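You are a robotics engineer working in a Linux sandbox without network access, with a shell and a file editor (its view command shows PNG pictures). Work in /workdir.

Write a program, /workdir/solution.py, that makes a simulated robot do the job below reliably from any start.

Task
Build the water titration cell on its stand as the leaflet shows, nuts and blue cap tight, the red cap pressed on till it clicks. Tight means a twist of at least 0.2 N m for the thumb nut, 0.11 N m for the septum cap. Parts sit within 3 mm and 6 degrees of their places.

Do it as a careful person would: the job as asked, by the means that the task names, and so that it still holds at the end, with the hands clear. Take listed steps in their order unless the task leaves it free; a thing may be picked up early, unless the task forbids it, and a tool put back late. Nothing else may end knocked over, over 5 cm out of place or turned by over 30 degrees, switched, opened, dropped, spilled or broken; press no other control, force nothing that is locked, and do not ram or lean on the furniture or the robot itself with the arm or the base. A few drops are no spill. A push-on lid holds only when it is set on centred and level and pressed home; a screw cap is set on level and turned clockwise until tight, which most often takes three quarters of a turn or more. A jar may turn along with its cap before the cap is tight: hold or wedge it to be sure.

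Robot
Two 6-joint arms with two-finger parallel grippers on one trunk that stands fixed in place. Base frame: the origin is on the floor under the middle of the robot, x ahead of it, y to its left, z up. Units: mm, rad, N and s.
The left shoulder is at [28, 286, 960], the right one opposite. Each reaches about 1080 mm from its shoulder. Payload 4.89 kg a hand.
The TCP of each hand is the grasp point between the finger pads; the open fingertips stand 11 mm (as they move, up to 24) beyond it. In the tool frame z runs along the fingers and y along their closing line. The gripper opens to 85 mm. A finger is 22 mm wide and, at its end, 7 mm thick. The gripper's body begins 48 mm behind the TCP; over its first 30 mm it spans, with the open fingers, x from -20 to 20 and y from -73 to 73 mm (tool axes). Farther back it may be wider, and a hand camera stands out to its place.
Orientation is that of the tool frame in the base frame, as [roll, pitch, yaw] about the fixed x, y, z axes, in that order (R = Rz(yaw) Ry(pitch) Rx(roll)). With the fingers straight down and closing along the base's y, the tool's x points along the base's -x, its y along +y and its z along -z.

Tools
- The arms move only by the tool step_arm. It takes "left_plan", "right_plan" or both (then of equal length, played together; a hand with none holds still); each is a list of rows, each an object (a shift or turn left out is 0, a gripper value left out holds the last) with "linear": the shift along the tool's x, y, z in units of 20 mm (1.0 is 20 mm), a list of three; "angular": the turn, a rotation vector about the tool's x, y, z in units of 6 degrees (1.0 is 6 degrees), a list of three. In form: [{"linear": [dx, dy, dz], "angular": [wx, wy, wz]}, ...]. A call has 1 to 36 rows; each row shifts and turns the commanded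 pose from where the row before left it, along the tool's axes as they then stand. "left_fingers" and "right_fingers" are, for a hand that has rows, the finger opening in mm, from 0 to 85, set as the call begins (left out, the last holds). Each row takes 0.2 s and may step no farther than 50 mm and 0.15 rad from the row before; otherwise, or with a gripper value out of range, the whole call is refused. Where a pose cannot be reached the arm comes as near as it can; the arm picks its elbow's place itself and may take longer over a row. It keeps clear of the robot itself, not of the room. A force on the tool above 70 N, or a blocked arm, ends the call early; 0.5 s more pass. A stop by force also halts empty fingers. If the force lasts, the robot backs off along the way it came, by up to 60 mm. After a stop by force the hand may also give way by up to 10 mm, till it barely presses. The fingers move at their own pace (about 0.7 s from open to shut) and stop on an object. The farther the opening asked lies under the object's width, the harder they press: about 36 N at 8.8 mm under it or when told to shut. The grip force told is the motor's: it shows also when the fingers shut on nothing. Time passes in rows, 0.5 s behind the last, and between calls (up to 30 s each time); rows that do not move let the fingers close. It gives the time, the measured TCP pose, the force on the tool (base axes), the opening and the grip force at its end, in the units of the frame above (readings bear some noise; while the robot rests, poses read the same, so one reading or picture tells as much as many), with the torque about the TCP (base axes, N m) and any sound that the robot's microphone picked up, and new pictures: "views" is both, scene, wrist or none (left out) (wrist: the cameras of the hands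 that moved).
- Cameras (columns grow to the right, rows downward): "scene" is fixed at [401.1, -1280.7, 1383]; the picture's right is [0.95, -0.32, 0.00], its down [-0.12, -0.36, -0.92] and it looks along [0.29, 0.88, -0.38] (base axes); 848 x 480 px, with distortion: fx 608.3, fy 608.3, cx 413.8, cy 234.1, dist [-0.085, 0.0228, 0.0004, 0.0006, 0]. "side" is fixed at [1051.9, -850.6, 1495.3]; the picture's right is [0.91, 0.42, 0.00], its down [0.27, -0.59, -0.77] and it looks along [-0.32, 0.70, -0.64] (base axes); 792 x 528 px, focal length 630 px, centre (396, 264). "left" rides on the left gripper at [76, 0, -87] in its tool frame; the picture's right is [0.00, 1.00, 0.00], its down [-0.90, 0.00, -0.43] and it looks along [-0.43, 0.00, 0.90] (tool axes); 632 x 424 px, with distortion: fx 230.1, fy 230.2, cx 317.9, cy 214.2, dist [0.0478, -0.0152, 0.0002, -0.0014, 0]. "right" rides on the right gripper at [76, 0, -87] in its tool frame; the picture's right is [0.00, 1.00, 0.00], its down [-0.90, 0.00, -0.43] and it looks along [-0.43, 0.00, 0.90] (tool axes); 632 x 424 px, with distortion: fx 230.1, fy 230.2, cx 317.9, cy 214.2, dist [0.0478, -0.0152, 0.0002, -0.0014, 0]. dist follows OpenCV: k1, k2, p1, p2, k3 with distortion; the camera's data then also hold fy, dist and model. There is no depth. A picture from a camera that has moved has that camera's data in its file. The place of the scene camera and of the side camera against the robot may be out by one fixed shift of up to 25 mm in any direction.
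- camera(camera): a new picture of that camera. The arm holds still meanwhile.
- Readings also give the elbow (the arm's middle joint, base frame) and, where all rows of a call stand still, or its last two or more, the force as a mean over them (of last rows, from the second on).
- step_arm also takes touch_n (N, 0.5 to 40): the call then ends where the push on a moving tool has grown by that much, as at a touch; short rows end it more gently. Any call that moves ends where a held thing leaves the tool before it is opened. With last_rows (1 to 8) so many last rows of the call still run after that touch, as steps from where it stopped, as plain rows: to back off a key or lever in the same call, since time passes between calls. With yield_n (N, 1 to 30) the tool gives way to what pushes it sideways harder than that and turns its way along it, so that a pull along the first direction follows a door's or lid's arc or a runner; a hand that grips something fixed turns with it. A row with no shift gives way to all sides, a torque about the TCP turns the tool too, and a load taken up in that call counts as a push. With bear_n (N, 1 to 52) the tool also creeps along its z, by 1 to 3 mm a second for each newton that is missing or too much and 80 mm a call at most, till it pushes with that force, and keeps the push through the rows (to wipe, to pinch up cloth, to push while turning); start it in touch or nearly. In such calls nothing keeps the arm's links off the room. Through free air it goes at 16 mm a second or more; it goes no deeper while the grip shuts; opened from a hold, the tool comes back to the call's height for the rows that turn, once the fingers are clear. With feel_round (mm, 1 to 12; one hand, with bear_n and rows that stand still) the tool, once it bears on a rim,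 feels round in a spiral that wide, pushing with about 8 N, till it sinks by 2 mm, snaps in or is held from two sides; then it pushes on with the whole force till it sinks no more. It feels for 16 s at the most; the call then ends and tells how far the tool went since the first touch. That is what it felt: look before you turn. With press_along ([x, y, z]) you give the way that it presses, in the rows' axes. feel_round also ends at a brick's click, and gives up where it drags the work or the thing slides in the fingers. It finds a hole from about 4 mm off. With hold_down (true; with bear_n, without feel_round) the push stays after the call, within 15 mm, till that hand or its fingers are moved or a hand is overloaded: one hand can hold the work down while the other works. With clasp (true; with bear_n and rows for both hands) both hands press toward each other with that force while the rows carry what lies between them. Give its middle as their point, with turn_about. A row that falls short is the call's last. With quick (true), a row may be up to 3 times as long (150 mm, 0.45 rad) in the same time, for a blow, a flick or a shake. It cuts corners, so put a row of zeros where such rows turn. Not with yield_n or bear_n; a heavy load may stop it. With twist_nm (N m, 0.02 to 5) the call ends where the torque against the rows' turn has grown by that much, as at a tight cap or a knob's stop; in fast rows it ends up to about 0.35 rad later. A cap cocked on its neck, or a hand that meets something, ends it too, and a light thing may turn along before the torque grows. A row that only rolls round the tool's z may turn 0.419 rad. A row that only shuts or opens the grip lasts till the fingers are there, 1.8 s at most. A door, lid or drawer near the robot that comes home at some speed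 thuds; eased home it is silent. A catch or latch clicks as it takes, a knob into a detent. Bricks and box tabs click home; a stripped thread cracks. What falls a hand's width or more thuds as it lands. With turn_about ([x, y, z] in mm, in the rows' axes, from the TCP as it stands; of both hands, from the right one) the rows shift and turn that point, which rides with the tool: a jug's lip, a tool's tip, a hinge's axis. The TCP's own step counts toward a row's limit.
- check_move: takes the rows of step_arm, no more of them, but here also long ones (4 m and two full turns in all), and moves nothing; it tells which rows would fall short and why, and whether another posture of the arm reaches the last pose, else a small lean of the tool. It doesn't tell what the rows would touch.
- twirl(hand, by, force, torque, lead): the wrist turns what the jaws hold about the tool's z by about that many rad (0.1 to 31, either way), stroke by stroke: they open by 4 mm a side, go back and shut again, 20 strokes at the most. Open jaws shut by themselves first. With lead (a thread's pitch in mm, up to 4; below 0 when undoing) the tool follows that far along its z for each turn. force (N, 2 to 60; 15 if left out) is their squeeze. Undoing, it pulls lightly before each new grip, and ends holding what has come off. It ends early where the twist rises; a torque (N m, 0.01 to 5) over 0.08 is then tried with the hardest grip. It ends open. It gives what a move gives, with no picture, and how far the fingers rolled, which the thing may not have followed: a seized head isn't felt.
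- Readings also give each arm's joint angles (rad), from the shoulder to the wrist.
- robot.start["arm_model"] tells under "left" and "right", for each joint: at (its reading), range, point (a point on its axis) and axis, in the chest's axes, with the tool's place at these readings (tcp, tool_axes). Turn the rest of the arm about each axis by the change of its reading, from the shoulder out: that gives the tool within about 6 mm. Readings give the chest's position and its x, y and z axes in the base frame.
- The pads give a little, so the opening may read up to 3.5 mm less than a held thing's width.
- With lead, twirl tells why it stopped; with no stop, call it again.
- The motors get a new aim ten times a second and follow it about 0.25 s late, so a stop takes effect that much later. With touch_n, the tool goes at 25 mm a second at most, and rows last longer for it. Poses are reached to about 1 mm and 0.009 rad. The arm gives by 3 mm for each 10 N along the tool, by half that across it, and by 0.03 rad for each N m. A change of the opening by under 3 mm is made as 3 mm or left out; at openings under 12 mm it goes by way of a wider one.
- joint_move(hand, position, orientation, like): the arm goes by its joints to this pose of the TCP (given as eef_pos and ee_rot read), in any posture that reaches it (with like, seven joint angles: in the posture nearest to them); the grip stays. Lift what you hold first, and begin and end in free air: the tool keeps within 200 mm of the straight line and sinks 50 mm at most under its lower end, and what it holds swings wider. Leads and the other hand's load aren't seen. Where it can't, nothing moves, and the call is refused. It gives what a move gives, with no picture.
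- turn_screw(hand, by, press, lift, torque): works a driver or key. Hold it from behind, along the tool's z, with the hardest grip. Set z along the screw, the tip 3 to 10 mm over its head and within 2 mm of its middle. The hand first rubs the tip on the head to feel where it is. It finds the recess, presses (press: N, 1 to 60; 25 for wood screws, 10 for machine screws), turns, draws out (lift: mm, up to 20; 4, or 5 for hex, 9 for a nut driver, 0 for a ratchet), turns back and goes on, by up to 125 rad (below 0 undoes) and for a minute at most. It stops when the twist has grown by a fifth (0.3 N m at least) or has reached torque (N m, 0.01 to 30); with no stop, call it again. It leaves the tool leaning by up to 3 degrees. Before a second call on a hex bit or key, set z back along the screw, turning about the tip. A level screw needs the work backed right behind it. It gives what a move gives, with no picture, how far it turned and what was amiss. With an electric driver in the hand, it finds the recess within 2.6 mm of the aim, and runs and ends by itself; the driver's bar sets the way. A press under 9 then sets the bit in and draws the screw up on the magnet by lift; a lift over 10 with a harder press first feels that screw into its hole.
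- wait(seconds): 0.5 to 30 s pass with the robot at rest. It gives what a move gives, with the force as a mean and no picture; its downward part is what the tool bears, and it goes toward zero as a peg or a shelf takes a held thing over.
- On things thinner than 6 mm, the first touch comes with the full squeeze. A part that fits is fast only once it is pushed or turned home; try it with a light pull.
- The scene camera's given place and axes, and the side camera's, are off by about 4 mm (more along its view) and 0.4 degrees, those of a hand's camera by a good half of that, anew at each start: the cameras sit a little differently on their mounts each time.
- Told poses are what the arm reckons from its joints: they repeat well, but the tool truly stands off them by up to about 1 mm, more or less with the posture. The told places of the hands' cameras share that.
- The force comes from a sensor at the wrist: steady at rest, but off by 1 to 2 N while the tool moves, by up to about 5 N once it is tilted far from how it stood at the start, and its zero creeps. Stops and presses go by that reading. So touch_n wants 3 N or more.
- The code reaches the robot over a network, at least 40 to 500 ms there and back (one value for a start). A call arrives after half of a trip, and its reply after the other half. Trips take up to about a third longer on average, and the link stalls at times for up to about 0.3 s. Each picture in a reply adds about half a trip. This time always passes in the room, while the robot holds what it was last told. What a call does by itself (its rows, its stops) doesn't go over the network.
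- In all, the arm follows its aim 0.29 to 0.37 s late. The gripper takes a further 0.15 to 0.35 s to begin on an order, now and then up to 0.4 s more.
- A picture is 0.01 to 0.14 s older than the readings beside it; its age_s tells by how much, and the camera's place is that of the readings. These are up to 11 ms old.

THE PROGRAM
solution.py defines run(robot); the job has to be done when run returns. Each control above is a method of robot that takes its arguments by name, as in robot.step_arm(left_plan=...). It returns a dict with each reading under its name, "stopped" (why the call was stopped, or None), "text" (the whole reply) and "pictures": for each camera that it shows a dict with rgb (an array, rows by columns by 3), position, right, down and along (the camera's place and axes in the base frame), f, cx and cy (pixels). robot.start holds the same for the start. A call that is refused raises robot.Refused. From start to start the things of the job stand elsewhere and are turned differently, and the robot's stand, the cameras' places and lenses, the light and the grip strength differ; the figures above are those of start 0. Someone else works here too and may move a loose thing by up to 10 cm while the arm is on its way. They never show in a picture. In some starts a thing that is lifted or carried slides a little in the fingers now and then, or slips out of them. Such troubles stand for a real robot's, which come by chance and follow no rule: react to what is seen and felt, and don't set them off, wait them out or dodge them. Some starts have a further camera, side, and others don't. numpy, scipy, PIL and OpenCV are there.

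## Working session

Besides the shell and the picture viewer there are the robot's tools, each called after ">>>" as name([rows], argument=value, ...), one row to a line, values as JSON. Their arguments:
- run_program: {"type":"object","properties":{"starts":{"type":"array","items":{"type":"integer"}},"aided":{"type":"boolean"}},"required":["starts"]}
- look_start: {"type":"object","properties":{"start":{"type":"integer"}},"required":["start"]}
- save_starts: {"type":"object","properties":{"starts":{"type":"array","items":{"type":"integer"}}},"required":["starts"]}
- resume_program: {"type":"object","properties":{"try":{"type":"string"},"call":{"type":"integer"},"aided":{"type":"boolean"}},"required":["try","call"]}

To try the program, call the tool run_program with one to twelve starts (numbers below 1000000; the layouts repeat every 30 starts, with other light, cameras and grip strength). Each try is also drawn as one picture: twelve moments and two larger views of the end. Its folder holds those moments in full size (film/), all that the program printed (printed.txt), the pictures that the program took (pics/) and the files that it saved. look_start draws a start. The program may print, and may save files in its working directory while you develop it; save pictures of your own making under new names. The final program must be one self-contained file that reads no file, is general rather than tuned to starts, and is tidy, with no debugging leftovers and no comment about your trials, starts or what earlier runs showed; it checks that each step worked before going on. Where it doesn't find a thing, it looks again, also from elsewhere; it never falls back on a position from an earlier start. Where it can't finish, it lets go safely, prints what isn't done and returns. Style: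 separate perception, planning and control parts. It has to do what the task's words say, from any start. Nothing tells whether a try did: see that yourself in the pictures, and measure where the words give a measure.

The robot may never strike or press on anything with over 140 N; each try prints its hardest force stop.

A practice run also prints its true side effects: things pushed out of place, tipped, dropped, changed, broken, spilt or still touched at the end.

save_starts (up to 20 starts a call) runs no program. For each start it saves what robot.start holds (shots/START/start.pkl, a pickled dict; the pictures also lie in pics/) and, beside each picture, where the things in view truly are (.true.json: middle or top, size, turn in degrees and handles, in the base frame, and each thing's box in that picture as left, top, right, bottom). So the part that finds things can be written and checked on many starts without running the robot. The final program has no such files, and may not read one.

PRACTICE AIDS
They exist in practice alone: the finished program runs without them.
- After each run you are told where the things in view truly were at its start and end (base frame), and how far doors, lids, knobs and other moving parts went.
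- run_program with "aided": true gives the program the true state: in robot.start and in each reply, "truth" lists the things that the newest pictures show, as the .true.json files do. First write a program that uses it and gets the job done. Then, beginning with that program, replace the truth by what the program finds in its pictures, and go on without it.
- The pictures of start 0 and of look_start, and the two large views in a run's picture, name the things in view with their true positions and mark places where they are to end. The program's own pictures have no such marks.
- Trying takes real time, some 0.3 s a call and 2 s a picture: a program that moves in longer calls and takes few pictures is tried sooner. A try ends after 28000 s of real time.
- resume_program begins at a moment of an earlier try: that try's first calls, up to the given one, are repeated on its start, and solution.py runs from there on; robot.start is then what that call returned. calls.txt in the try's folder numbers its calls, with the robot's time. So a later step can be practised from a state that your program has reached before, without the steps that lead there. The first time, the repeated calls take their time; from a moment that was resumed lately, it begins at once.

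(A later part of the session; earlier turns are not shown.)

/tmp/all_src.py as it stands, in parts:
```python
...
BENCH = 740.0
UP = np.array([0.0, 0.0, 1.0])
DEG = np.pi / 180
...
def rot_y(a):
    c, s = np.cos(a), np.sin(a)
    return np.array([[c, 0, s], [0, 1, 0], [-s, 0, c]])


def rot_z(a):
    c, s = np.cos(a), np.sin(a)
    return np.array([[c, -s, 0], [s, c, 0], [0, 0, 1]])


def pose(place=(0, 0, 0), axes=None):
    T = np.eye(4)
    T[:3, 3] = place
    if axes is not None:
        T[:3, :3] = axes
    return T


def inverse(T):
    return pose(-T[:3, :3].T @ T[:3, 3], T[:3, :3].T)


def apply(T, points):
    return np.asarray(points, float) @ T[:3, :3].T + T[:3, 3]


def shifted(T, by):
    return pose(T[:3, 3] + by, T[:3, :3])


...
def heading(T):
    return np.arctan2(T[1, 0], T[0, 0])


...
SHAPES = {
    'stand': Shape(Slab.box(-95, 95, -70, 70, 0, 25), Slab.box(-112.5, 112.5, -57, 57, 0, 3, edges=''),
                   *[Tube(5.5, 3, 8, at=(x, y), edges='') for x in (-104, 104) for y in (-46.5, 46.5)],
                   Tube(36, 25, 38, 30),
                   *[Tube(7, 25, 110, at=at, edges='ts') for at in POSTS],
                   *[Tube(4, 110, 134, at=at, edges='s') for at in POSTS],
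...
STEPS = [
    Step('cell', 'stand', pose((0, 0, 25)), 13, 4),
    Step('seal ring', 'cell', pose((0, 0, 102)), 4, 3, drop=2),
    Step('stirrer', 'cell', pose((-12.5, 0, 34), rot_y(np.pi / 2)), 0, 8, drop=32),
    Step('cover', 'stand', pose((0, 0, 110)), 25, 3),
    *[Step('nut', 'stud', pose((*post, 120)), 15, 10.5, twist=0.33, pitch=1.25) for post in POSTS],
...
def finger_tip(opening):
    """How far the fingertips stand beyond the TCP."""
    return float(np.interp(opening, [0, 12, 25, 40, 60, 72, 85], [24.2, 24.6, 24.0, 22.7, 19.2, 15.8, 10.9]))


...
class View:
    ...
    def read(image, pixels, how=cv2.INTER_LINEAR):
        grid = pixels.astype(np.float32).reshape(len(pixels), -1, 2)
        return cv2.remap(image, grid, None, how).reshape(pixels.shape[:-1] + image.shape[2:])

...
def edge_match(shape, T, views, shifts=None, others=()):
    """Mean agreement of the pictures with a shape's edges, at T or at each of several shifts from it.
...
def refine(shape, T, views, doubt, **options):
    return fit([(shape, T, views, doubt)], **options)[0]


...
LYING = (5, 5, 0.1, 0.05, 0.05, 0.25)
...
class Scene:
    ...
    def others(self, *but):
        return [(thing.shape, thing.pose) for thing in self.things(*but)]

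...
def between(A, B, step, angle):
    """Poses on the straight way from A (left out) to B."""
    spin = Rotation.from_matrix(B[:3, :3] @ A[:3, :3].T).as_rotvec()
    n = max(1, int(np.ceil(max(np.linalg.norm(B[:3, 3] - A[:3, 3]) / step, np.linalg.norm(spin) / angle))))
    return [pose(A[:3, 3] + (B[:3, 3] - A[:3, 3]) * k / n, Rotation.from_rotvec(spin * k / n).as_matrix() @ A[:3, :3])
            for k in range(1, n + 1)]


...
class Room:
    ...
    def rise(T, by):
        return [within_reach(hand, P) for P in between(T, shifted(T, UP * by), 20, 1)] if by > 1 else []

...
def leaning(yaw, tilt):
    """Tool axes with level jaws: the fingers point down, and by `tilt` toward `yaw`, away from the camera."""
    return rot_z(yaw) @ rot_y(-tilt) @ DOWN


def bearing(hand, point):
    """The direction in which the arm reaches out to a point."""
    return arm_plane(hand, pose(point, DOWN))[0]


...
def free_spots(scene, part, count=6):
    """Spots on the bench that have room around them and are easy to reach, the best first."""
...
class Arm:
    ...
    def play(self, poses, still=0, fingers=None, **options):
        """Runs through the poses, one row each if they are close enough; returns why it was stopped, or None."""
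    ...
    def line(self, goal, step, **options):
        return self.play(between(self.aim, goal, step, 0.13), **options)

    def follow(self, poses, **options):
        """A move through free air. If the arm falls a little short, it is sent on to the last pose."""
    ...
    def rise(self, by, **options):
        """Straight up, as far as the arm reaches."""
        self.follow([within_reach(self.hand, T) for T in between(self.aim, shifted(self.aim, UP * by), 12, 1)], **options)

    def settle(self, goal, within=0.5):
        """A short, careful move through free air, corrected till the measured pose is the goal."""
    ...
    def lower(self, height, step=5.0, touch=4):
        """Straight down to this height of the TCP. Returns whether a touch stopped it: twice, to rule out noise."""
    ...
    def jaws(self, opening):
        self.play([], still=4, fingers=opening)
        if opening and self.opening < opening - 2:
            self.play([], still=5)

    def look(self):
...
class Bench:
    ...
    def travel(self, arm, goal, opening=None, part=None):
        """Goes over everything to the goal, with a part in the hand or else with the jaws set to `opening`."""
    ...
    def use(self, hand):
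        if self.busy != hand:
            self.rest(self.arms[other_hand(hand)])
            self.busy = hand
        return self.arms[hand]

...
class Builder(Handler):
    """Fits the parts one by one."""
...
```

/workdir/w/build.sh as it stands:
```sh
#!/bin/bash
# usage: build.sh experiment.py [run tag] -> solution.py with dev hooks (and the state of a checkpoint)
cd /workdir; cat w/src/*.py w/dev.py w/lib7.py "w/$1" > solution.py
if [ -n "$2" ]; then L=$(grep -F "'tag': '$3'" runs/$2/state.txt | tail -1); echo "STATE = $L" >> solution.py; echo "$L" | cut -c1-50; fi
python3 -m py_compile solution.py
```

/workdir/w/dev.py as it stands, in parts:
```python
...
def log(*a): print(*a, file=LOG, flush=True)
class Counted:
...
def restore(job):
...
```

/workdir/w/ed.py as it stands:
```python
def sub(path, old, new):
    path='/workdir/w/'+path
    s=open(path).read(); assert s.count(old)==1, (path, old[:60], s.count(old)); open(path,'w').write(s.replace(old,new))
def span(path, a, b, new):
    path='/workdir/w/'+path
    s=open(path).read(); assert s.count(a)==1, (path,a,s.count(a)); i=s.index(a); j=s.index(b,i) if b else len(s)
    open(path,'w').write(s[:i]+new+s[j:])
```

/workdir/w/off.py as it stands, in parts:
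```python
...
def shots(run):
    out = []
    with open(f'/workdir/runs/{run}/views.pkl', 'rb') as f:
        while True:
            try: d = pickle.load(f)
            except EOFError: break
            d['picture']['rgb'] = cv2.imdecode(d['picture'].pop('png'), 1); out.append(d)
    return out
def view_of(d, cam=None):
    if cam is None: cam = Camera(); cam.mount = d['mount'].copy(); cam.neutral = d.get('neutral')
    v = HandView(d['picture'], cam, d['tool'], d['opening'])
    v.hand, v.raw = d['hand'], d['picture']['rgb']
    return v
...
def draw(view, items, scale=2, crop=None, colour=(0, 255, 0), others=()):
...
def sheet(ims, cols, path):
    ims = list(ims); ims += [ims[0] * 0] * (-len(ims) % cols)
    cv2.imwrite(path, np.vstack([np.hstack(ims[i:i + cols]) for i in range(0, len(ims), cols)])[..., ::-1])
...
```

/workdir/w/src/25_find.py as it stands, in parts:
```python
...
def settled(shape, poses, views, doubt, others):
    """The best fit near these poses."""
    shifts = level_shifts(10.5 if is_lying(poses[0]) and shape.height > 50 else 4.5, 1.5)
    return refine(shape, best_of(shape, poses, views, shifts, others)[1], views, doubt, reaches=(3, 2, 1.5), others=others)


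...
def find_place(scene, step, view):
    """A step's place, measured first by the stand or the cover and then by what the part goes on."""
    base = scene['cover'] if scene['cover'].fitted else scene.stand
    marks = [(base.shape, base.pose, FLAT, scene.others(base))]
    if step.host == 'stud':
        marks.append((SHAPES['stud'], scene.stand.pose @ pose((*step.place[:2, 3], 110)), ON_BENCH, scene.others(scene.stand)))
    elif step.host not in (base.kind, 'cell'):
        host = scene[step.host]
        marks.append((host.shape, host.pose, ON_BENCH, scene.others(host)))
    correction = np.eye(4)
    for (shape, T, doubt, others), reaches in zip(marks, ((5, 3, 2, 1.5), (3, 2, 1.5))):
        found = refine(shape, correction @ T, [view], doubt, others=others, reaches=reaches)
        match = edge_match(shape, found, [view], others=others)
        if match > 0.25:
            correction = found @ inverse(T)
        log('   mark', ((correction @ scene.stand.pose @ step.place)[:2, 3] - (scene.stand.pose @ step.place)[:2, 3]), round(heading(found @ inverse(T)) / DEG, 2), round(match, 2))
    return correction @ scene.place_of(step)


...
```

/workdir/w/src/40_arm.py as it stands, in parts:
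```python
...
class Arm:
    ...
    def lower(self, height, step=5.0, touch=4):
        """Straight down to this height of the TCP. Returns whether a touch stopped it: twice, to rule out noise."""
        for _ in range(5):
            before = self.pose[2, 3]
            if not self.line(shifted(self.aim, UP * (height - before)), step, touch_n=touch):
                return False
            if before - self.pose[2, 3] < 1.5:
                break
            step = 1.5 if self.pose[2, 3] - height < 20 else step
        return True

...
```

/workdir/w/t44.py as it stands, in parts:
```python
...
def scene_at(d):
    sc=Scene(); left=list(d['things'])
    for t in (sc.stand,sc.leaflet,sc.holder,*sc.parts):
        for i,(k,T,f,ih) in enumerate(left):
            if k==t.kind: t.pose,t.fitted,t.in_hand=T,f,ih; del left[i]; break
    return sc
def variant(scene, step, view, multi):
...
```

```bash
cd /workdir && for s in 6 27; do grep -A22 'PLAN cover' runs/022_start$s/log.txt | sed -e 's/array//g' -e 's/  */ /g' | grep -E 'in hand|TRUE|mark|LEFT|AIM|SIGHT|touch $' | cut -c1-170; grep -m1 'SIGHT cover' runs/022_start$s/log.txt; done; cd w; python - <<'E'
from t44 import *
ims=[]
for run,n in (('022_start6',35),('022_start27',22)):
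    d={d['n']:d for d in shots(run)}[n]; sc=scene_at(d); v=view_of(d); p=sc['cover']; p.pose=d['tool']@p.in_hand; st=STEPS[3]
    for m in (0,1):
        P,_=variant(sc,st,v,m); S=P@inverse(st.place); ims.append(draw(v,[(SHAPES['stand'],S)],3,(apply(S,(0,0,40)),115),others=sc.others(sc.stand)))
sheet(ims,2,'a.png')
E
```

```text
 in hand [([ 0.2, -0.1, 0.5]), ([-1.5, -0. , -2. ])] [([ 0. , 0.5, -0.7]), ([ 0.1, -5. , 0.2])] [0.26 0.48]
 TRUE cover [-3.2 -1.4 -2.6] tilt 5
 mark [0.49 1.29] 0.33 0.43
 #159 392s l [793.4 94.1 885.5] off [ 0.1 -0.7 4.3] F [-0.5 1.1 -1.7] T [-0.14 -0.1 -0.02] w 30.0 32.6 {'touch_n': 4} stopped in row 14 (left hand): touch 
 #160 393s l [793.3 94.1 885.5] off [-0.1 0. 4.8] F [-0.4 0.9 -1.4] T [-0.13 -0.09 -0.02] w 30.0 33.1 {'touch_n': 4} stopped in row 4 (left hand): touch 
 LEFT cover 0.8 of 25
   SIGHT cover [0.23 0.65 0.  ] 0.6 0
 in hand [([-0.5, 0.4, 0.9]), ([-0.5, 0.4, 0.9])] [([ 0.4, 0. , -0. ]), ([ 0.4, 0. , -0. ])] [0.43 0.43]
 TRUE cover [-0.6 -0.6 -0.8] tilt 0
 mark [0.62 0.13] 0.28 0.48
 #133 324s l [841.2 -9.1 907.7] off [ 0. 0.1 27.4] F [-1.5 0. -3.5] T [ 0.09 -0.14 0.02] w 30.0 31.8 {'touch_n': 4} stopped in row 5 (left hand): touch 
 #134 327s l [841.1 -9. 885.9] off [-0.1 0.1 5.3] F [-0.1 -0.7 -1.5] T [ 0.1 -0.06 -0.01] w 30.0 31.5 {'touch_n': 4} stopped in row 11 (left hand): touch 
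 #135 329s l [841. -8.9 885.9] off [-0.1 0.1 5.3] F [-0.5 -0.1 -1.1] T [ 0.01 -0.06 -0.02] w 30.0 31.9 {'touch_n': 4} stopped in row 4 (left hand): touch 
   SIGHT cover [0.71 1.62 0.  ] 0.57 0
```

View /workdir/w/a.png

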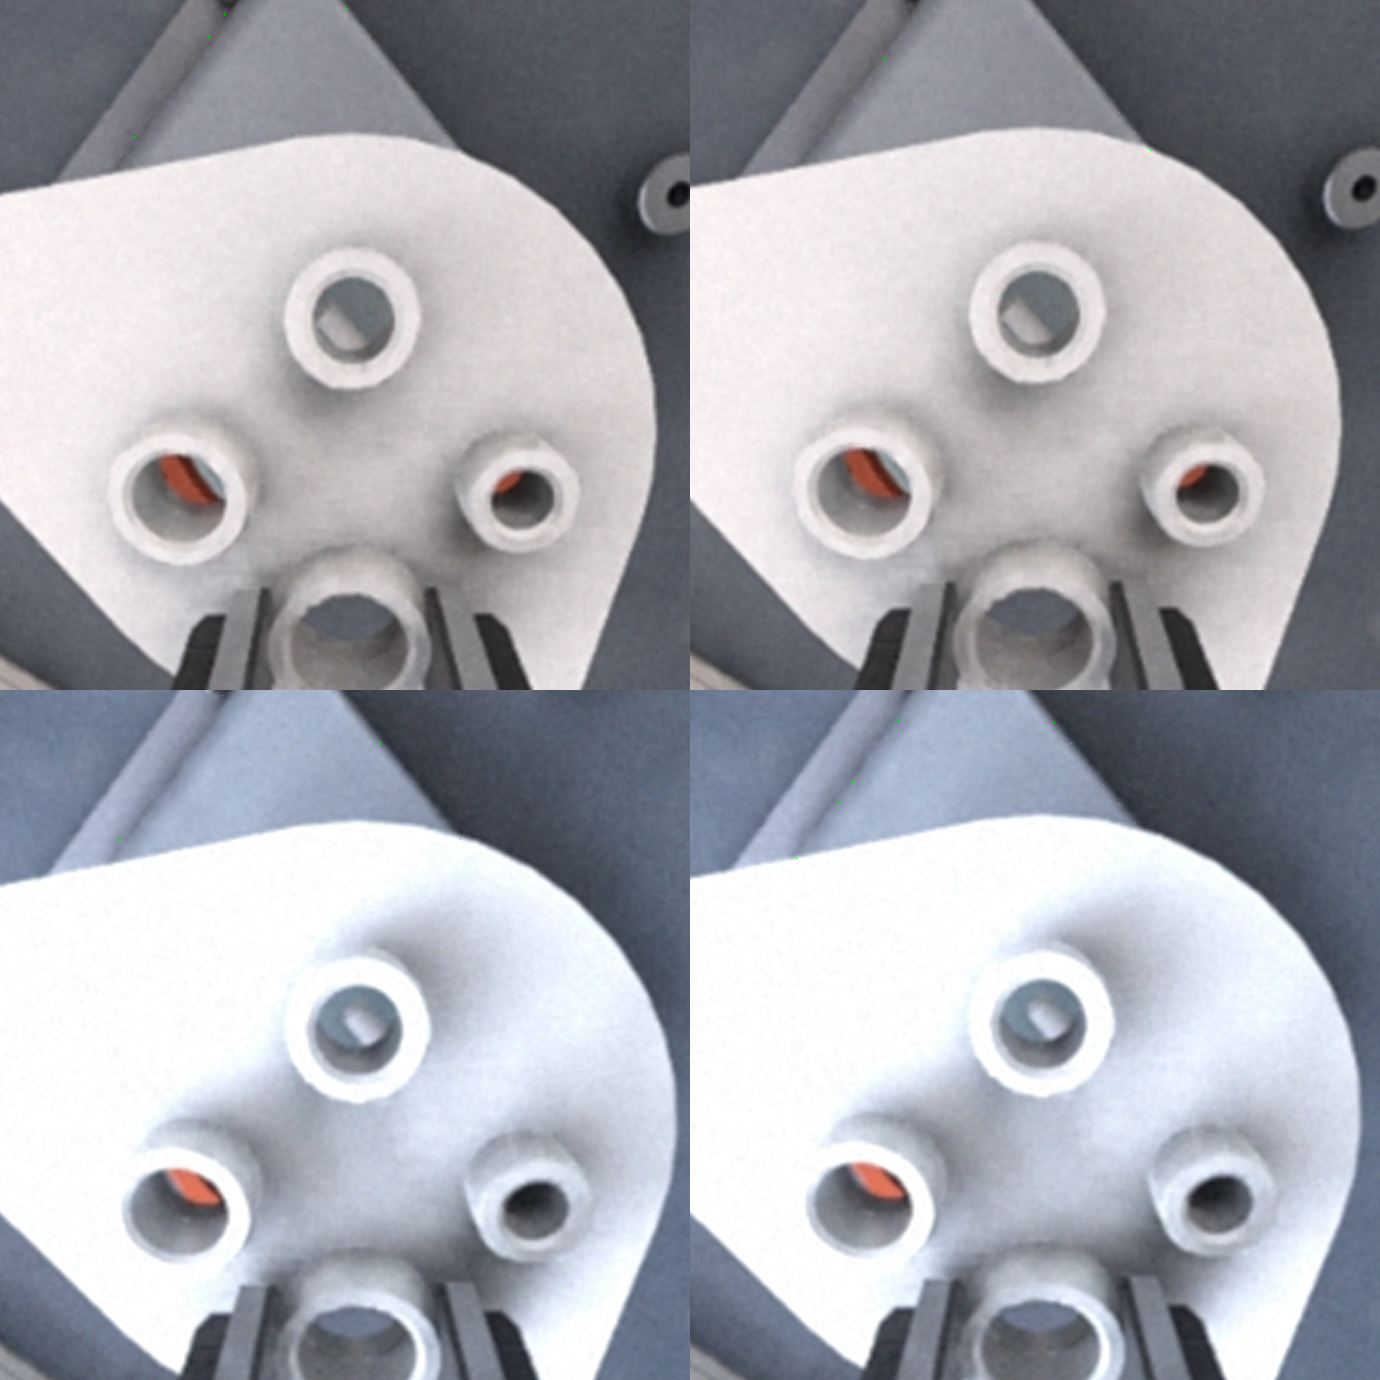

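```bash
cd /workdir/w && python - <<'E'
from ed import *
sub('src/25_find.py', '''        match = edge_match(shape, found, [view], others=others)
        if match > 0.25:
''', '''        match = edge_match(shape, found, [view], others=others)
        if shape is SHAPES['cover']:
            rival = settled(shape, [T], [view], doubt, others)
            found = rival if edge_match(shape, rival, [view], others=others) > match + 0.05 else found
        if match > 0.25:
''')
E
./build.sh exp13.py 022_start6 done9
```

```text
{'tag': 'done9', 'call': 806, 'things': [{'kind': 
```

>>> resume_program(try="022_start6", call=806, aided=true)

```text
start 6: the program ran to its end; ended at 2121 s after 195 calls; force stops 0; side effects: none; picture: runs/026_start6/film.png
truly, at the start (base frame, mm): titration cell middle [905.0, 217.0, 780.0], turned -88.0 degrees; cell stirrer middle [884.0, 121.0, 745.0], turned 85.0 degrees; seal ring middle [974.0, 444.0, 744.0], turned 173.0 degrees; cell cover middle [654.0, 335.0, 752.0], turned 130.0 degrees; septum middle [707.0, -249.0, 771.0], turned -103.0 degrees; electrode bush middle [844.0, -47.0, 752.0], turned -150.0 degrees; bored stopper middle [582.0, -225.0, 751.0], turned -131.0 degrees; indicator electrode middle [759.0, -237.0, 794.0], turned -103.0 degrees; drain tube middle [747.0, -282.0, 788.0], turned -103.0 degrees; generator electrode middle [578.0, -74.0, 783.0], turned 51.0 degrees; drying tube middle [919.0, -173.0, 775.0], turned 134.0 degrees; thumb nut middle [583.0, -5.0, 747.0], turned 166.0 degrees; thumb nut middle [654.0, 119.0, 747.0], turned -133.0 degrees; septum cap middle [564.0, 188.0, 750.0], turned -25.0 degrees; drying tube cap middle [574.0, -166.0, 746.0], turned -56.0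 degrees; electrode holder middle [741.0, -209.0, 755.0], turned -103.0 degrees
truly, at the end (base frame, mm): titration cell middle [770.0, 70.0, 806.0], turned -88.0 degrees; cell stirrer middle [768.0, 67.0, 775.0], turned 88.0 degrees; seal ring middle [771.0, 69.0, 846.0], turned 154.0 degrees; cell cover middle [770.0, 70.0, 862.0], turned -90.0 degrees; septum middle [749.0, 91.0, 875.0], turned -73.0 degrees; electrode bush middle [791.0, 50.0, 872.0], turned 162.0 degrees; bored stopper middle [750.0, 50.0, 873.0], turned 12.0 degrees; indicator electrode middle [791.0, 50.0, 867.0], turned -72.0 degrees; drain tube middle [750.0, 50.0, 858.0], turned -43.0 degrees; generator electrode middle [578.0, -74.0, 783.0], turned 51.0 degrees; drying tube middle [919.0, -173.0, 775.0], turned 134.0 degrees; thumb nut middle [800.0, -2.0, 868.0], turned -128.0 degrees; thumb nut middle [800.0, 142.0, 868.0], turned -94.0 degrees; septum cap middle [750.0, 91.0, 876.0], turned -1.0 degrees; drying tube cap middle [574.0, -166.0, 746.0], turned -56.0 degrees; leaflet middle [1102.0, 48.0, 873.0], turned -87.0 degrees
```

```bash
cd /workdir && grep -E 'PLAN|SCAN|rim|TRUE|LEFT|TOP|TROUBLE' runs/026_start6/log.txt | sed -e 's/  */ /g' | paste -sd' ' | sed -e 's/\(spare [0-9]*\)/\1\n/g' | cut -c1-240
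```

```text
PLAN drain right 2.0 tilt [2, 0] hold [ 0. 0. 96.6] 22  rim [-2.3 -1.2] 44 138  rim [ 0.2 -0.3] 60 138  TRUE drain [0.2 1. 0.4] tilt 3 SCAN drain [0.34 0.58] depth 7.0 [ 0.37 -0.57 -0.39] spare 39
  rim [0.1 0. ] 50 138  rim [-0.1 -0.3] 60 138  TRUE drain [-0. 0.6 -0.1] tilt 1 SCAN drain [0.95 0.75] depth 6.9 [-0.14 -1.43 -0.19] spare 37
  rim [-1.4 -0.1] 46 124  rim [ 0. -0.1] 55 124  TRUE drain [0.7 0.6 0.3] tilt 2 SCAN drain [-1.61 -0.36] depth 6.3 [-0.9 0.78 -0.56] spare 31
  rim [0.8 1.1] 50 143  rim [ 0.3 -0.4] 56 143  TRUE drain [ 0.3 -0.6 -0.2] tilt 1 SCAN drain [2.12 0.41] depth -0.3 [ 0.5 0.19 -0.98] spare 35
  rim [-0.1 -0.3] 38 132  rim [ 0.3 -0.3] 59 132  TRUE drain [1.3 0. 0.1] tilt 1 SCAN drain [-1.82 -0.39] depth -0.3 [-0.33 -0.52 0.79] spare 30
  rim [0.2 0.3] 44 132  rim [ 0.3 -0.4] 59 132  TRUE drain [ 0.5 -0.7 -0.3] tilt 1 SCAN drain [ 3.3 -0.05] depth -0.3 [-0.26 -0.3 -0.81] spare 35
  rim [-0.2 0.2] 39 142  rim [-0.1 -0.3] 62 142  TRUE drain [0.4 0.3 0. ] tilt 0 SCAN drain [-3.14 0.38] depth -0.4 [-0.05 0.63 -0.91] spare 30
  rim [ 0.2 -0.7] 44 135  rim [-0.1 -0.6] 61 135  TRUE drain [0.6 0.1 0. ] tilt 0 SCAN drain [-0.18 1.49] depth -0.4 [-0.13 0.55 -0.21] spare 33
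  rim [-0.1 0.2] 37 130  rim [-0.1 -0.4] 56 130  TRUE drain [ 0.3 0.2 -0.2] tilt 0 SCAN drain [ 0.71 -1.19] depth 6.8 [ 0.26 0.21 -0.49] spare 34
  rim [-0.1 0.5] 37 128  rim [ 0.3 -0.1] 57 128  TRUE drain [ 0.2 -0.6 0.3] tilt 0  LEFT drain 0.3 of 70  TOP drain 0.2  TOP pressed -0.5 [-2.07 -2.17 24.02] False PLAN indicator right 2.7 tilt [7, 8] hold [-4.41 0. 98.27] 24  rim [-1.4 0.9
  rim [-0.4 -0.4] 65 79  rim [ 0.6 -0.3] 34 79  TRUE indicator [-1.2 -0.4 -1.2] tilt 1 SCAN indicator [ 1.17 -0.01] depth 6.7 [-1.72 0.17 -0. ] spare 46
  rim [-1. -0.1] 52 78  rim [ 0.6 -0.4] 33 78  TRUE indicator [-1.5 0.3 -1.1] tilt 1 SCAN indicator [-1.08 0.35] depth 6.6 [ 0.14 -0.48 -0.21] spare 41
  rim [1. 0.5] 67 78  rim [ 0.8 -0.1] 33 78  TRUE indicator [-0.9 -0.1 -0.7] tilt 1 SCAN indicator [ 2.01 -0.23] depth 5.9 [-1.33 0.41 -0.35] spare 48
  rim [-1.3 -0.4] 45 80  rim [ 0.5 -0.3] 36 80  TRUE indicator [-0.9 -0.1 -0.9] tilt 1 SCAN indicator [-1.84 -0.02] depth -0.5 [ 0.58 -0.09 -0.56] spare 37
  rim [-0.4 0. ] 65 79  rim [ 0. -0.3] 34 79  TRUE indicator [-0.4 0.3 -0.7] tilt 1 SCAN indicator [3.27 0.04] depth -1.8 [-0.2 0.35 0.02] spare 39
  rim [ 0.1 -0.3] 62 78  rim [ 0. -0.3] 33 78  TRUE indicator [-0.4 0.8 -0.7] tilt 0 SCAN indicator [-3.04 0.73] depth -1.3 [ 0.02 0.19 -1.11] spare 33
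  rim [0.4 0.2] 64 81  rim [ 0.3 -0.3] 35 81  TRUE indicator [-1.4 -0.3 -0.9] tilt 0 SCAN indicator [-0.35 1.39] depth 1.5 [ 0.17 -1.29 -0.02] spare 38
  rim [-0.4 -0.6] 58 76  rim [ 0.5 -0.3] 31 76  TRUE indicator [-1.1 0.7 -1.3] tilt 0 SCAN indicator [-0.46 -1.89] depth 6.6 [ 0.51 0.8 -0.75] spare 38
  rim [0.4 0.9] 63 78  rim [ 0.3 -0.3] 31 78  TRUE indicator [-1. -0.6 -1.3] tilt 1  LEFT indicator 10.9 of 68  LEFT after feeling 1.5  TOP indicator 0.9  TOP pressed 0.0 [-0.53 1.4 23.31] False
```

```bash
cd /workdir && for r in runs/02[02]_start*; do grep -hE 'AIM stirrer|SIGHT stirrer' $r/log.txt | sed -e 's/  */ /g' -e 's/vision.*//' | paste -sd' ' | sed "s|^|${r#runs/} |"; done; grep -A14 'PLAN stirrer' runs/022_start22/log.txt | cut -c1-150 | tail -9;  grep -B9 'SIGHT stirrer' runs/022_start22/log.txt | cut -c1-150
```

```text
020_start0  AIM stirrer right yaw -90   SIGHT stirrer [2.36 1.09 0. ] 0.11 32
020_start12  AIM stirrer left yaw 90   SIGHT stirrer [ 0.63 -9.75 0. ] 0.17 107
020_start13  AIM stirrer left yaw 90   SIGHT stirrer [-5.17 -0.65 0. ] 0.29 16
020_start17  AIM stirrer right yaw -90   SIGHT stirrer [13.62 5.63 0. ] 0.22 1
020_start18  AIM stirrer left yaw 91   SIGHT stirrer [11.1 3.18 0. ] 0.31 2
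020_start22  AIM stirrer left yaw 90   SIGHT stirrer [-5.64 0.44 0. ] 0.12 1
020_start27  AIM stirrer left yaw 90   SIGHT stirrer [-1.44 1.24 0. ] 0.3 2
020_start3  AIM stirrer left yaw 90   SIGHT stirrer [17.35 2.32 0. ] 0.31 2
020_start6 
020_start7  AIM stirrer right yaw -90   SIGHT stirrer [4.49 0.47 0. ] 0.26 1
020_start8  AIM stirrer left yaw 90   SIGHT stirrer [-4.8 0.21 0. ] 0.29 0
020_start9 
022_start0  AIM stirrer right yaw -90   SIGHT stirrer [12.28 -0.41 0. ] 0.22 166
022_start13  AIM stirrer left yaw 90   SIGHT stirrer [-5.21 9.41 0. ] 0.25 165
022_start18  AIM stirrer left yaw 90   SIGHT stirrer [2.06 4.08 0. ] 0.24 163
022_start19  AIM stirrer right yaw -90   SIGHT stirrer [-12.04 -1.33 0. ] 0.44 0
022_start20  AIM stirrer right yaw -91   SIGHT stirrer [-10.37 -0.82 0. ] 0.3 0
022_start22  AIM stirrer left yaw 90   SIGHT stirrer [-1.68 9.4 0. ] 0.07 1
022_start23  AIM stirrer right yaw -91   SIGHT stirrer [ 10.66 -11.52 0. ] 0.11 151
022_start27  AIM stirrer left yaw 89   SIGHT stirrer [-6.01 7.51 0. ] 0.26 1
022_start28  AIM stirrer left yaw 90   SIGHT stirrer [-4.99 6.66 0. ] 0.3 14
022_start6  AIM stirrer left yaw 90   SIGHT stirrer [-1.35 -3.03 0. ] 0.56 2
022_start7  AIM stirrer right yaw -90   SIGHT stirrer [-5.97 6.66 0. ] 0.38 30
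022_start9  AIM stirrer left yaw 90   SIGHT stirrer [-2.1 -3.12 0. ] 0.25 1
   #66 188s l [905.2  97.  810.8] off [0.4 0.4 0.3] F [ 0.   0.5 -0.3] T [-0.06 -0.01  0.01] w 19.2 0.1 {'touch_n': 6}  
   #67 191s l [904.9  97.2 770.2] off [0.1 0.6 0.5] F [ 0.1  0.3 -0.2] T [-0.04  0.02  0.02] w 19.2 0.1 {'touch_n': 4}  
   #68 192s l [904.9  97.1 770.1] off [-0.1  0.7  0.6] F [0.2 0.2 0.4] T [-0.01  0.05  0.  ] w 19.2 0.0 {'touch_n': 6}  
   #69 194s l [904.8  96.3 770.1] off [-0.4  0.   0.7] F [-0.2  0.1 -0.1] T [ 0.   -0.02 -0.01] w 19.2 0.2 {'touch_n': 6}  
   #70 196s l [905.2  96.3 764.5] off [-0.   0.   5.2] F [ 0.3 -0.1 -0.2] T [0.03 0.05 0.  ] w 19.2 0.1 {'touch_n': 3} stopped in row 7 (left hand): t
   #71 198s l [905.3  96.3 764.5] off [0.1 0.  4.5] F [ 0.4 -0.1  0.1] T [0.02 0.06 0.  ] w 19.2 0.1 {'touch_n': 3} stopped in row 3 (left hand): touc
   #72 199s l [905.3  96.2 764.5] off [ 0.  -0.1 -0.6] F [ 0.4 -0.1 -0.5] T [0.02 0.07 0.  ] w 19.2 0.0   
   #73 201s l [905.3  96.2 764.7] off [ 0.  -0.1 -0.4] F [ 0.4 -0.  -0.5] T [0.01 0.08 0.  ] w 9.3 38.7 {'fingers': 0.0}  
   #74 203s l [905.1  96.3 779.7] off [-0.2  0.  -0.4] F [ 0.1  0.  -0.6] T [-0.03  0.02 -0.01] w 9.3 38.6   
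   #81 226s l [770.2  21.1 830.4] off [-0.7 -0.4  0.9] F [ 0.3  0.1 -0.3] T [-0.02  0.08  0.01] w 9.3 38.5 {'touch_n': 6}  
   #82 228s l [770.   21.  830.4] off [-1.2 -0.7  1.1] F [ 0.7  0.4 -0.4] T [-0.04  0.13  0.02] w 9.3 38.5 {'touch_n': 6}  
   #83 229s l [770.4  21.8 825.8] off [-0.8  0.1  0.7] F [ 0.2  0.5 -0.9] T [-0.06  0.05  0.01] w 9.3 38.4 {'touch_n': 4}  
   LEFT stirrer -0.4 of 0
   AIM stirrer left yaw 90 vision [  0.19 -24.74] final [  0.17 -24.2 ] force [ 0.06  0.19 -0.43]
   #84 231s l [770.3  21.8 825.8] off [-0.9  0.1  0.7] F [ 0.3  0.4 -0.7] T [-0.03  0.06  0.  ] w 15.3 0.1 {'fingers': 15.0}  
   #85 234s l [770.4  21.3 896.4] off [-0.8 -0.4  1.3] F [-0.2 -0.3 -0.6] T [ 0.09 -0.01  0.  ] w 15.3 0.1   
   #86 236s l [770.4  21.3 896.3] off [ 0.   0.  -0.1] F [-0.1 -0.3 -0.8] T [ 0.02 -0.04 -0.01] w 50.1 0.0 {'fingers': 50.0}  
   shot 19
   SIGHT stirrer [-1.68  9.4   0.  ] 0.07 1
```

View /workdir/start0/pics/000_side.png

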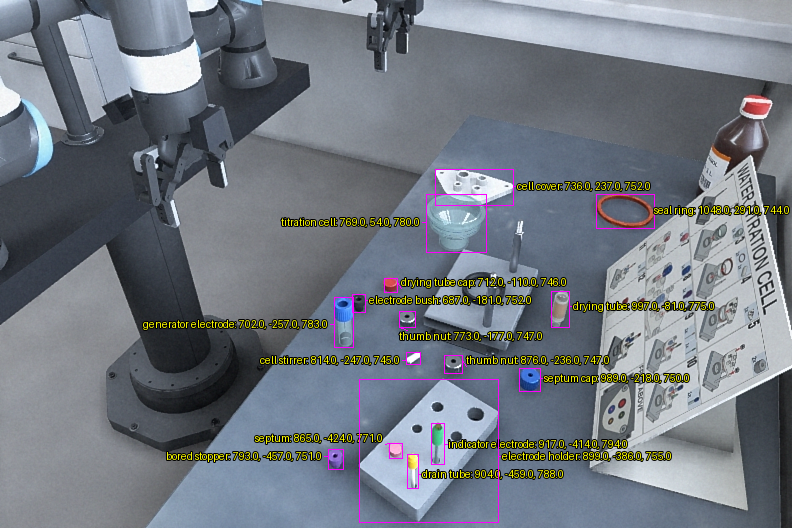

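```bash
cd /workdir/w && cat > exp14.py <<'E'

def run(robot):
    job = Builder(Counted(robot)); restore(job); sc = job.scene
    part = sc['stirrer']; shape = part.shape
    spot = free_spots(sc, part)[0] + UP * (BENCH + 4.5); log('SPOT', spot)
    hand = 'left' if spot[1] > -100 else 'right'; arm = job.use(hand)
    def true():
        arm.look(); t = next(t for t in Counted.truth if t['name'] == 'cell stirrer')
        R = rot_z(t['yaw'] * DEG) @ rot_y(np.pi / 2); c = np.array([*t['centre'][:2], BENCH + 4.5])
        return pose(c - R @ shape.middle, R)
    def tool(T, ends):
        yaw = np.arctan2(T[1, 2], T[0, 2]) + np.pi / 2 * ends; w = 25 if ends else 9
        yaw = (yaw - bearing(hand, T[:3, 3]) + np.pi / 2) % np.pi - np.pi / 2 + bearing(hand, T[:3, 3])
        return pose(apply(T, shape.middle) + UP * (finger_tip(w) - 3.8), leaning(yaw, 0)), w
    for rep in range(4):
      for ends, height, by in ((1, 40, 6), (0, 32, 6), (1, 40, 3), (0, 22, 3), (0, 32, 20)):
        G, w = tool(part.pose, ends)
        job.travel(arm, shifted(G, UP * 45), w + 10)
        part.pose = refine(shape, true(), [arm.look()], LYING); G, w = tool(part.pose, ends)
        arm.settle(shifted(G, UP * 45), 1); arm.lower(G[2, 3] + 4); arm.settle(shifted(G, UP * 4), 0.6)
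        if arm.lower(G[2, 3] - 6, 1.5, 3): arm.line(shifted(arm.aim, UP * 0.6), 1)
        arm.jaws(0); w0 = arm.opening; z = arm.pose[2, 3]; arm.rise(30)
        goal = pose((*spot[:2], z + height), leaning(bearing(hand, spot), 0))
        arm.follow(between(arm.aim, goal, 20, 0.1)); arm.settle(goal, 0.6); arm.play([], still=3); w1 = arm.opening
        before = true()
        arm.jaws(w1 + by); arm.play([], still=8); arm.rise(30); arm.jaws(50)
        part.pose = true(); off = (part.middle - apply(before, shape.middle)) @ arm.pose[:3, :3]
        log('DROP', 'ends' if ends else 'side', height, by, 'w', w0, w1, 'off (tool x, y)', off[:2].round(), 'turn', round((heading(part.pose @ pose(axes=rot_y(-np.pi / 2))) - heading(before @ pose(axes=rot_y(-np.pi / 2)))) / DEG))
E
./build.sh exp14.py 022_start22 survey
```

```text
{'tag': 'survey', 'call': 20, 'things': [{'kind': 
```

>>> resume_program(try="022_start22", call=20, aided=true)

```text
start 22: the program crashed; ended at 213 s after 89 calls; force stops 0; side effects: none; picture: runs/027_start22/film.png
truly, at the start (base frame, mm): titration cell middle [867.0, 201.0, 780.0], turned -137.0 degrees; cell stirrer middle [904.0, 96.0, 745.0], turned 72.0 degrees; seal ring middle [971.0, 365.0, 744.0], turned 77.0 degrees; cell cover middle [660.0, 361.0, 752.0], turned -41.0 degrees; septum middle [766.0, -291.0, 771.0], turned -90.0 degrees; electrode bush middle [773.0, -129.0, 752.0], turned -117.0 degrees; bored stopper middle [712.0, -160.0, 751.0], turned -36.0 degrees; indicator electrode middle [814.0, -268.0, 794.0], turned -90.0 degrees; drain tube middle [813.0, -314.0, 788.0], turned -90.0 degrees; generator electrode middle [640.0, 44.0, 783.0], turned -146.0 degrees; drying tube middle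 [854.0, -401.0, 775.0], turned 42.0 degrees; thumb nut middle [789.0, -103.0, 747.0], turned -39.0 degrees; thumb nut middle [973.0, -278.0, 747.0], turned 164.0 degrees; septum cap middle [641.0, -25.0, 750.0], turned -87.0 degrees; drying tube cap middle [920.0, -56.0, 746.0], turned 164.0 degrees; electrode holder middle [790.0, -245.0, 755.0], turned -90.0 degrees
truly, at the end (base frame, mm): 
Traceback (most recent call last):
  File "solution.py", line 2205, in run
    part.pose = true(); off = (part.middle - apply(before, shape.middle)) @ arm.pose[:3, :3]
                ~~~~^^
  File "solution.py", line 2186, in true
    arm.look(); t = next(t for t in Counted.truth if t['name'] == 'cell stirrer')
                    ~~~~^^^^^^^^^^^^^^^^^^^^^^^^^^^^^^^^^^^^^^^^^^^^^^^^^^^^^^^^^
StopIteration
```

```bash
cd /workdir && grep -E 'DROP|SPOT|TROUBLE' runs/027_start22/log.txt | sort -s -k2,4
```

```text
SPOT [770.98 500.35 744.5 ]
DROP ends 40 3 w 24.9 24.9 off (tool x, y) [29. 29.] turn -12
DROP ends 40 6 w 24.9 24.9 off (tool x, y) [-1.  4.] turn 2
DROP side 32 6 w 9.3 9.3 off (tool x, y) [0. 6.] turn -3
```

```bash
cd /workdir/w && python - <<'E'
s=open('exp14.py').read()
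s=s.replace("        arm.look(); t = next(t for t in Counted.truth if t['name'] == 'cell stirrer')\n","""        for k in range(6):
            arm.look(); ts = [t for t in Counted.truth if t['name'] == 'cell stirrer']
            if ts: break
            arm.rise(50)
        t = ts[0]
""")
s=s.replace("((1, 40, 6), (0, 32, 6), (1, 40, 3), (0, 22, 3), (0, 32, 20))","((1, 38, 6), (0, 32, 6), (0, 20, 6), (0, 32, 20), (1, 38, 16))").replace("range(4):\n      for","range(5):\n      for")
s=s.replace("        before = true()\n","        arm.look(); before = arm.pose @ inverse(G0) @ part.pose\n").replace("z = arm.pose[2, 3]; arm.rise(30)","z = arm.pose[2, 3]; G0 = arm.pose; arm.rise(30)").replace("arm.look(); before","before")
open('exp14.py','w').write(s)
E
./build.sh exp14.py 022_start22 survey
```

```text
{'tag': 'survey', 'call': 20, 'things': [{'kind': 
```

>>> resume_program(try="022_start22", call=20, aided=true)

```text
start 22: the program crashed; ended at 415 s after 206 calls; force stops 0; side effects: none; picture: runs/028_start22/film.png
truly, at the start (base frame, mm): titration cell middle [867.0, 201.0, 780.0], turned -137.0 degrees; cell stirrer middle [904.0, 96.0, 745.0], turned 72.0 degrees; seal ring middle [971.0, 365.0, 744.0], turned 77.0 degrees; cell cover middle [660.0, 361.0, 752.0], turned -41.0 degrees; septum middle [766.0, -291.0, 771.0], turned -90.0 degrees; electrode bush middle [773.0, -129.0, 752.0], turned -117.0 degrees; bored stopper middle [712.0, -160.0, 751.0], turned -36.0 degrees; indicator electrode middle [814.0, -268.0, 794.0], turned -90.0 degrees; drain tube middle [813.0, -314.0, 788.0], turned -90.0 degrees; generator electrode middle [640.0, 44.0, 783.0], turned -146.0 degrees; drying tube middle [854.0, -401.0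, 775.0], turned 42.0 degrees; thumb nut middle [789.0, -103.0, 747.0], turned -39.0 degrees; thumb nut middle [973.0, -278.0, 747.0], turned 164.0 degrees; septum cap middle [641.0, -25.0, 750.0], turned -87.0 degrees; drying tube cap middle [920.0, -56.0, 746.0], turned 164.0 degrees; electrode holder middle [790.0, -245.0, 755.0], turned -90.0 degrees
truly, at the end (base frame, mm): 
Traceback (most recent call last):
  File "solution.py", line 2209, in run
    part.pose = true(); off = (part.middle - apply(before, shape.middle)) @ arm.pose[:3, :3]
                ~~~~^^
  File "solution.py", line 2190, in true
    t = ts[0]
        ~~^^^
IndexError: list index out of range
```

```bash
cd /workdir && grep -E 'DROP|SPOT|TROUBLE' runs/028_start22/log.txt | sort -s -k2,4
```

```text
SPOT [770.98 500.35 744.5 ]
DROP ends 38 16 w 24.9 24.9 off (tool x, y) [  1. -32.] turn 2
DROP ends 38 6 w 24.9 24.9 off (tool x, y) [24. 43.] turn -123
DROP ends 38 6 w 24.9 24.9 off (tool x, y) [  0. -18.] turn -7
DROP side 20 6 w 9.3 9.3 off (tool x, y) [-9. -0.] turn 2
DROP side 20 6 w 9.3 9.3 off (tool x, y) [-0. 34.] turn -5
DROP side 32 20 w 9.3 9.3 off (tool x, y) [ -0. -18.] turn 129
DROP side 32 20 w 9.3 9.3 off (tool x, y) [ 2. 68.] turn 0
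DROP side 32 6 w 9.3 9.3 off (tool x, y) [-9. 28.] turn -1
DROP side 32 6 w 9.3 9.3 off (tool x, y) [  2. -14.] turn 0
```

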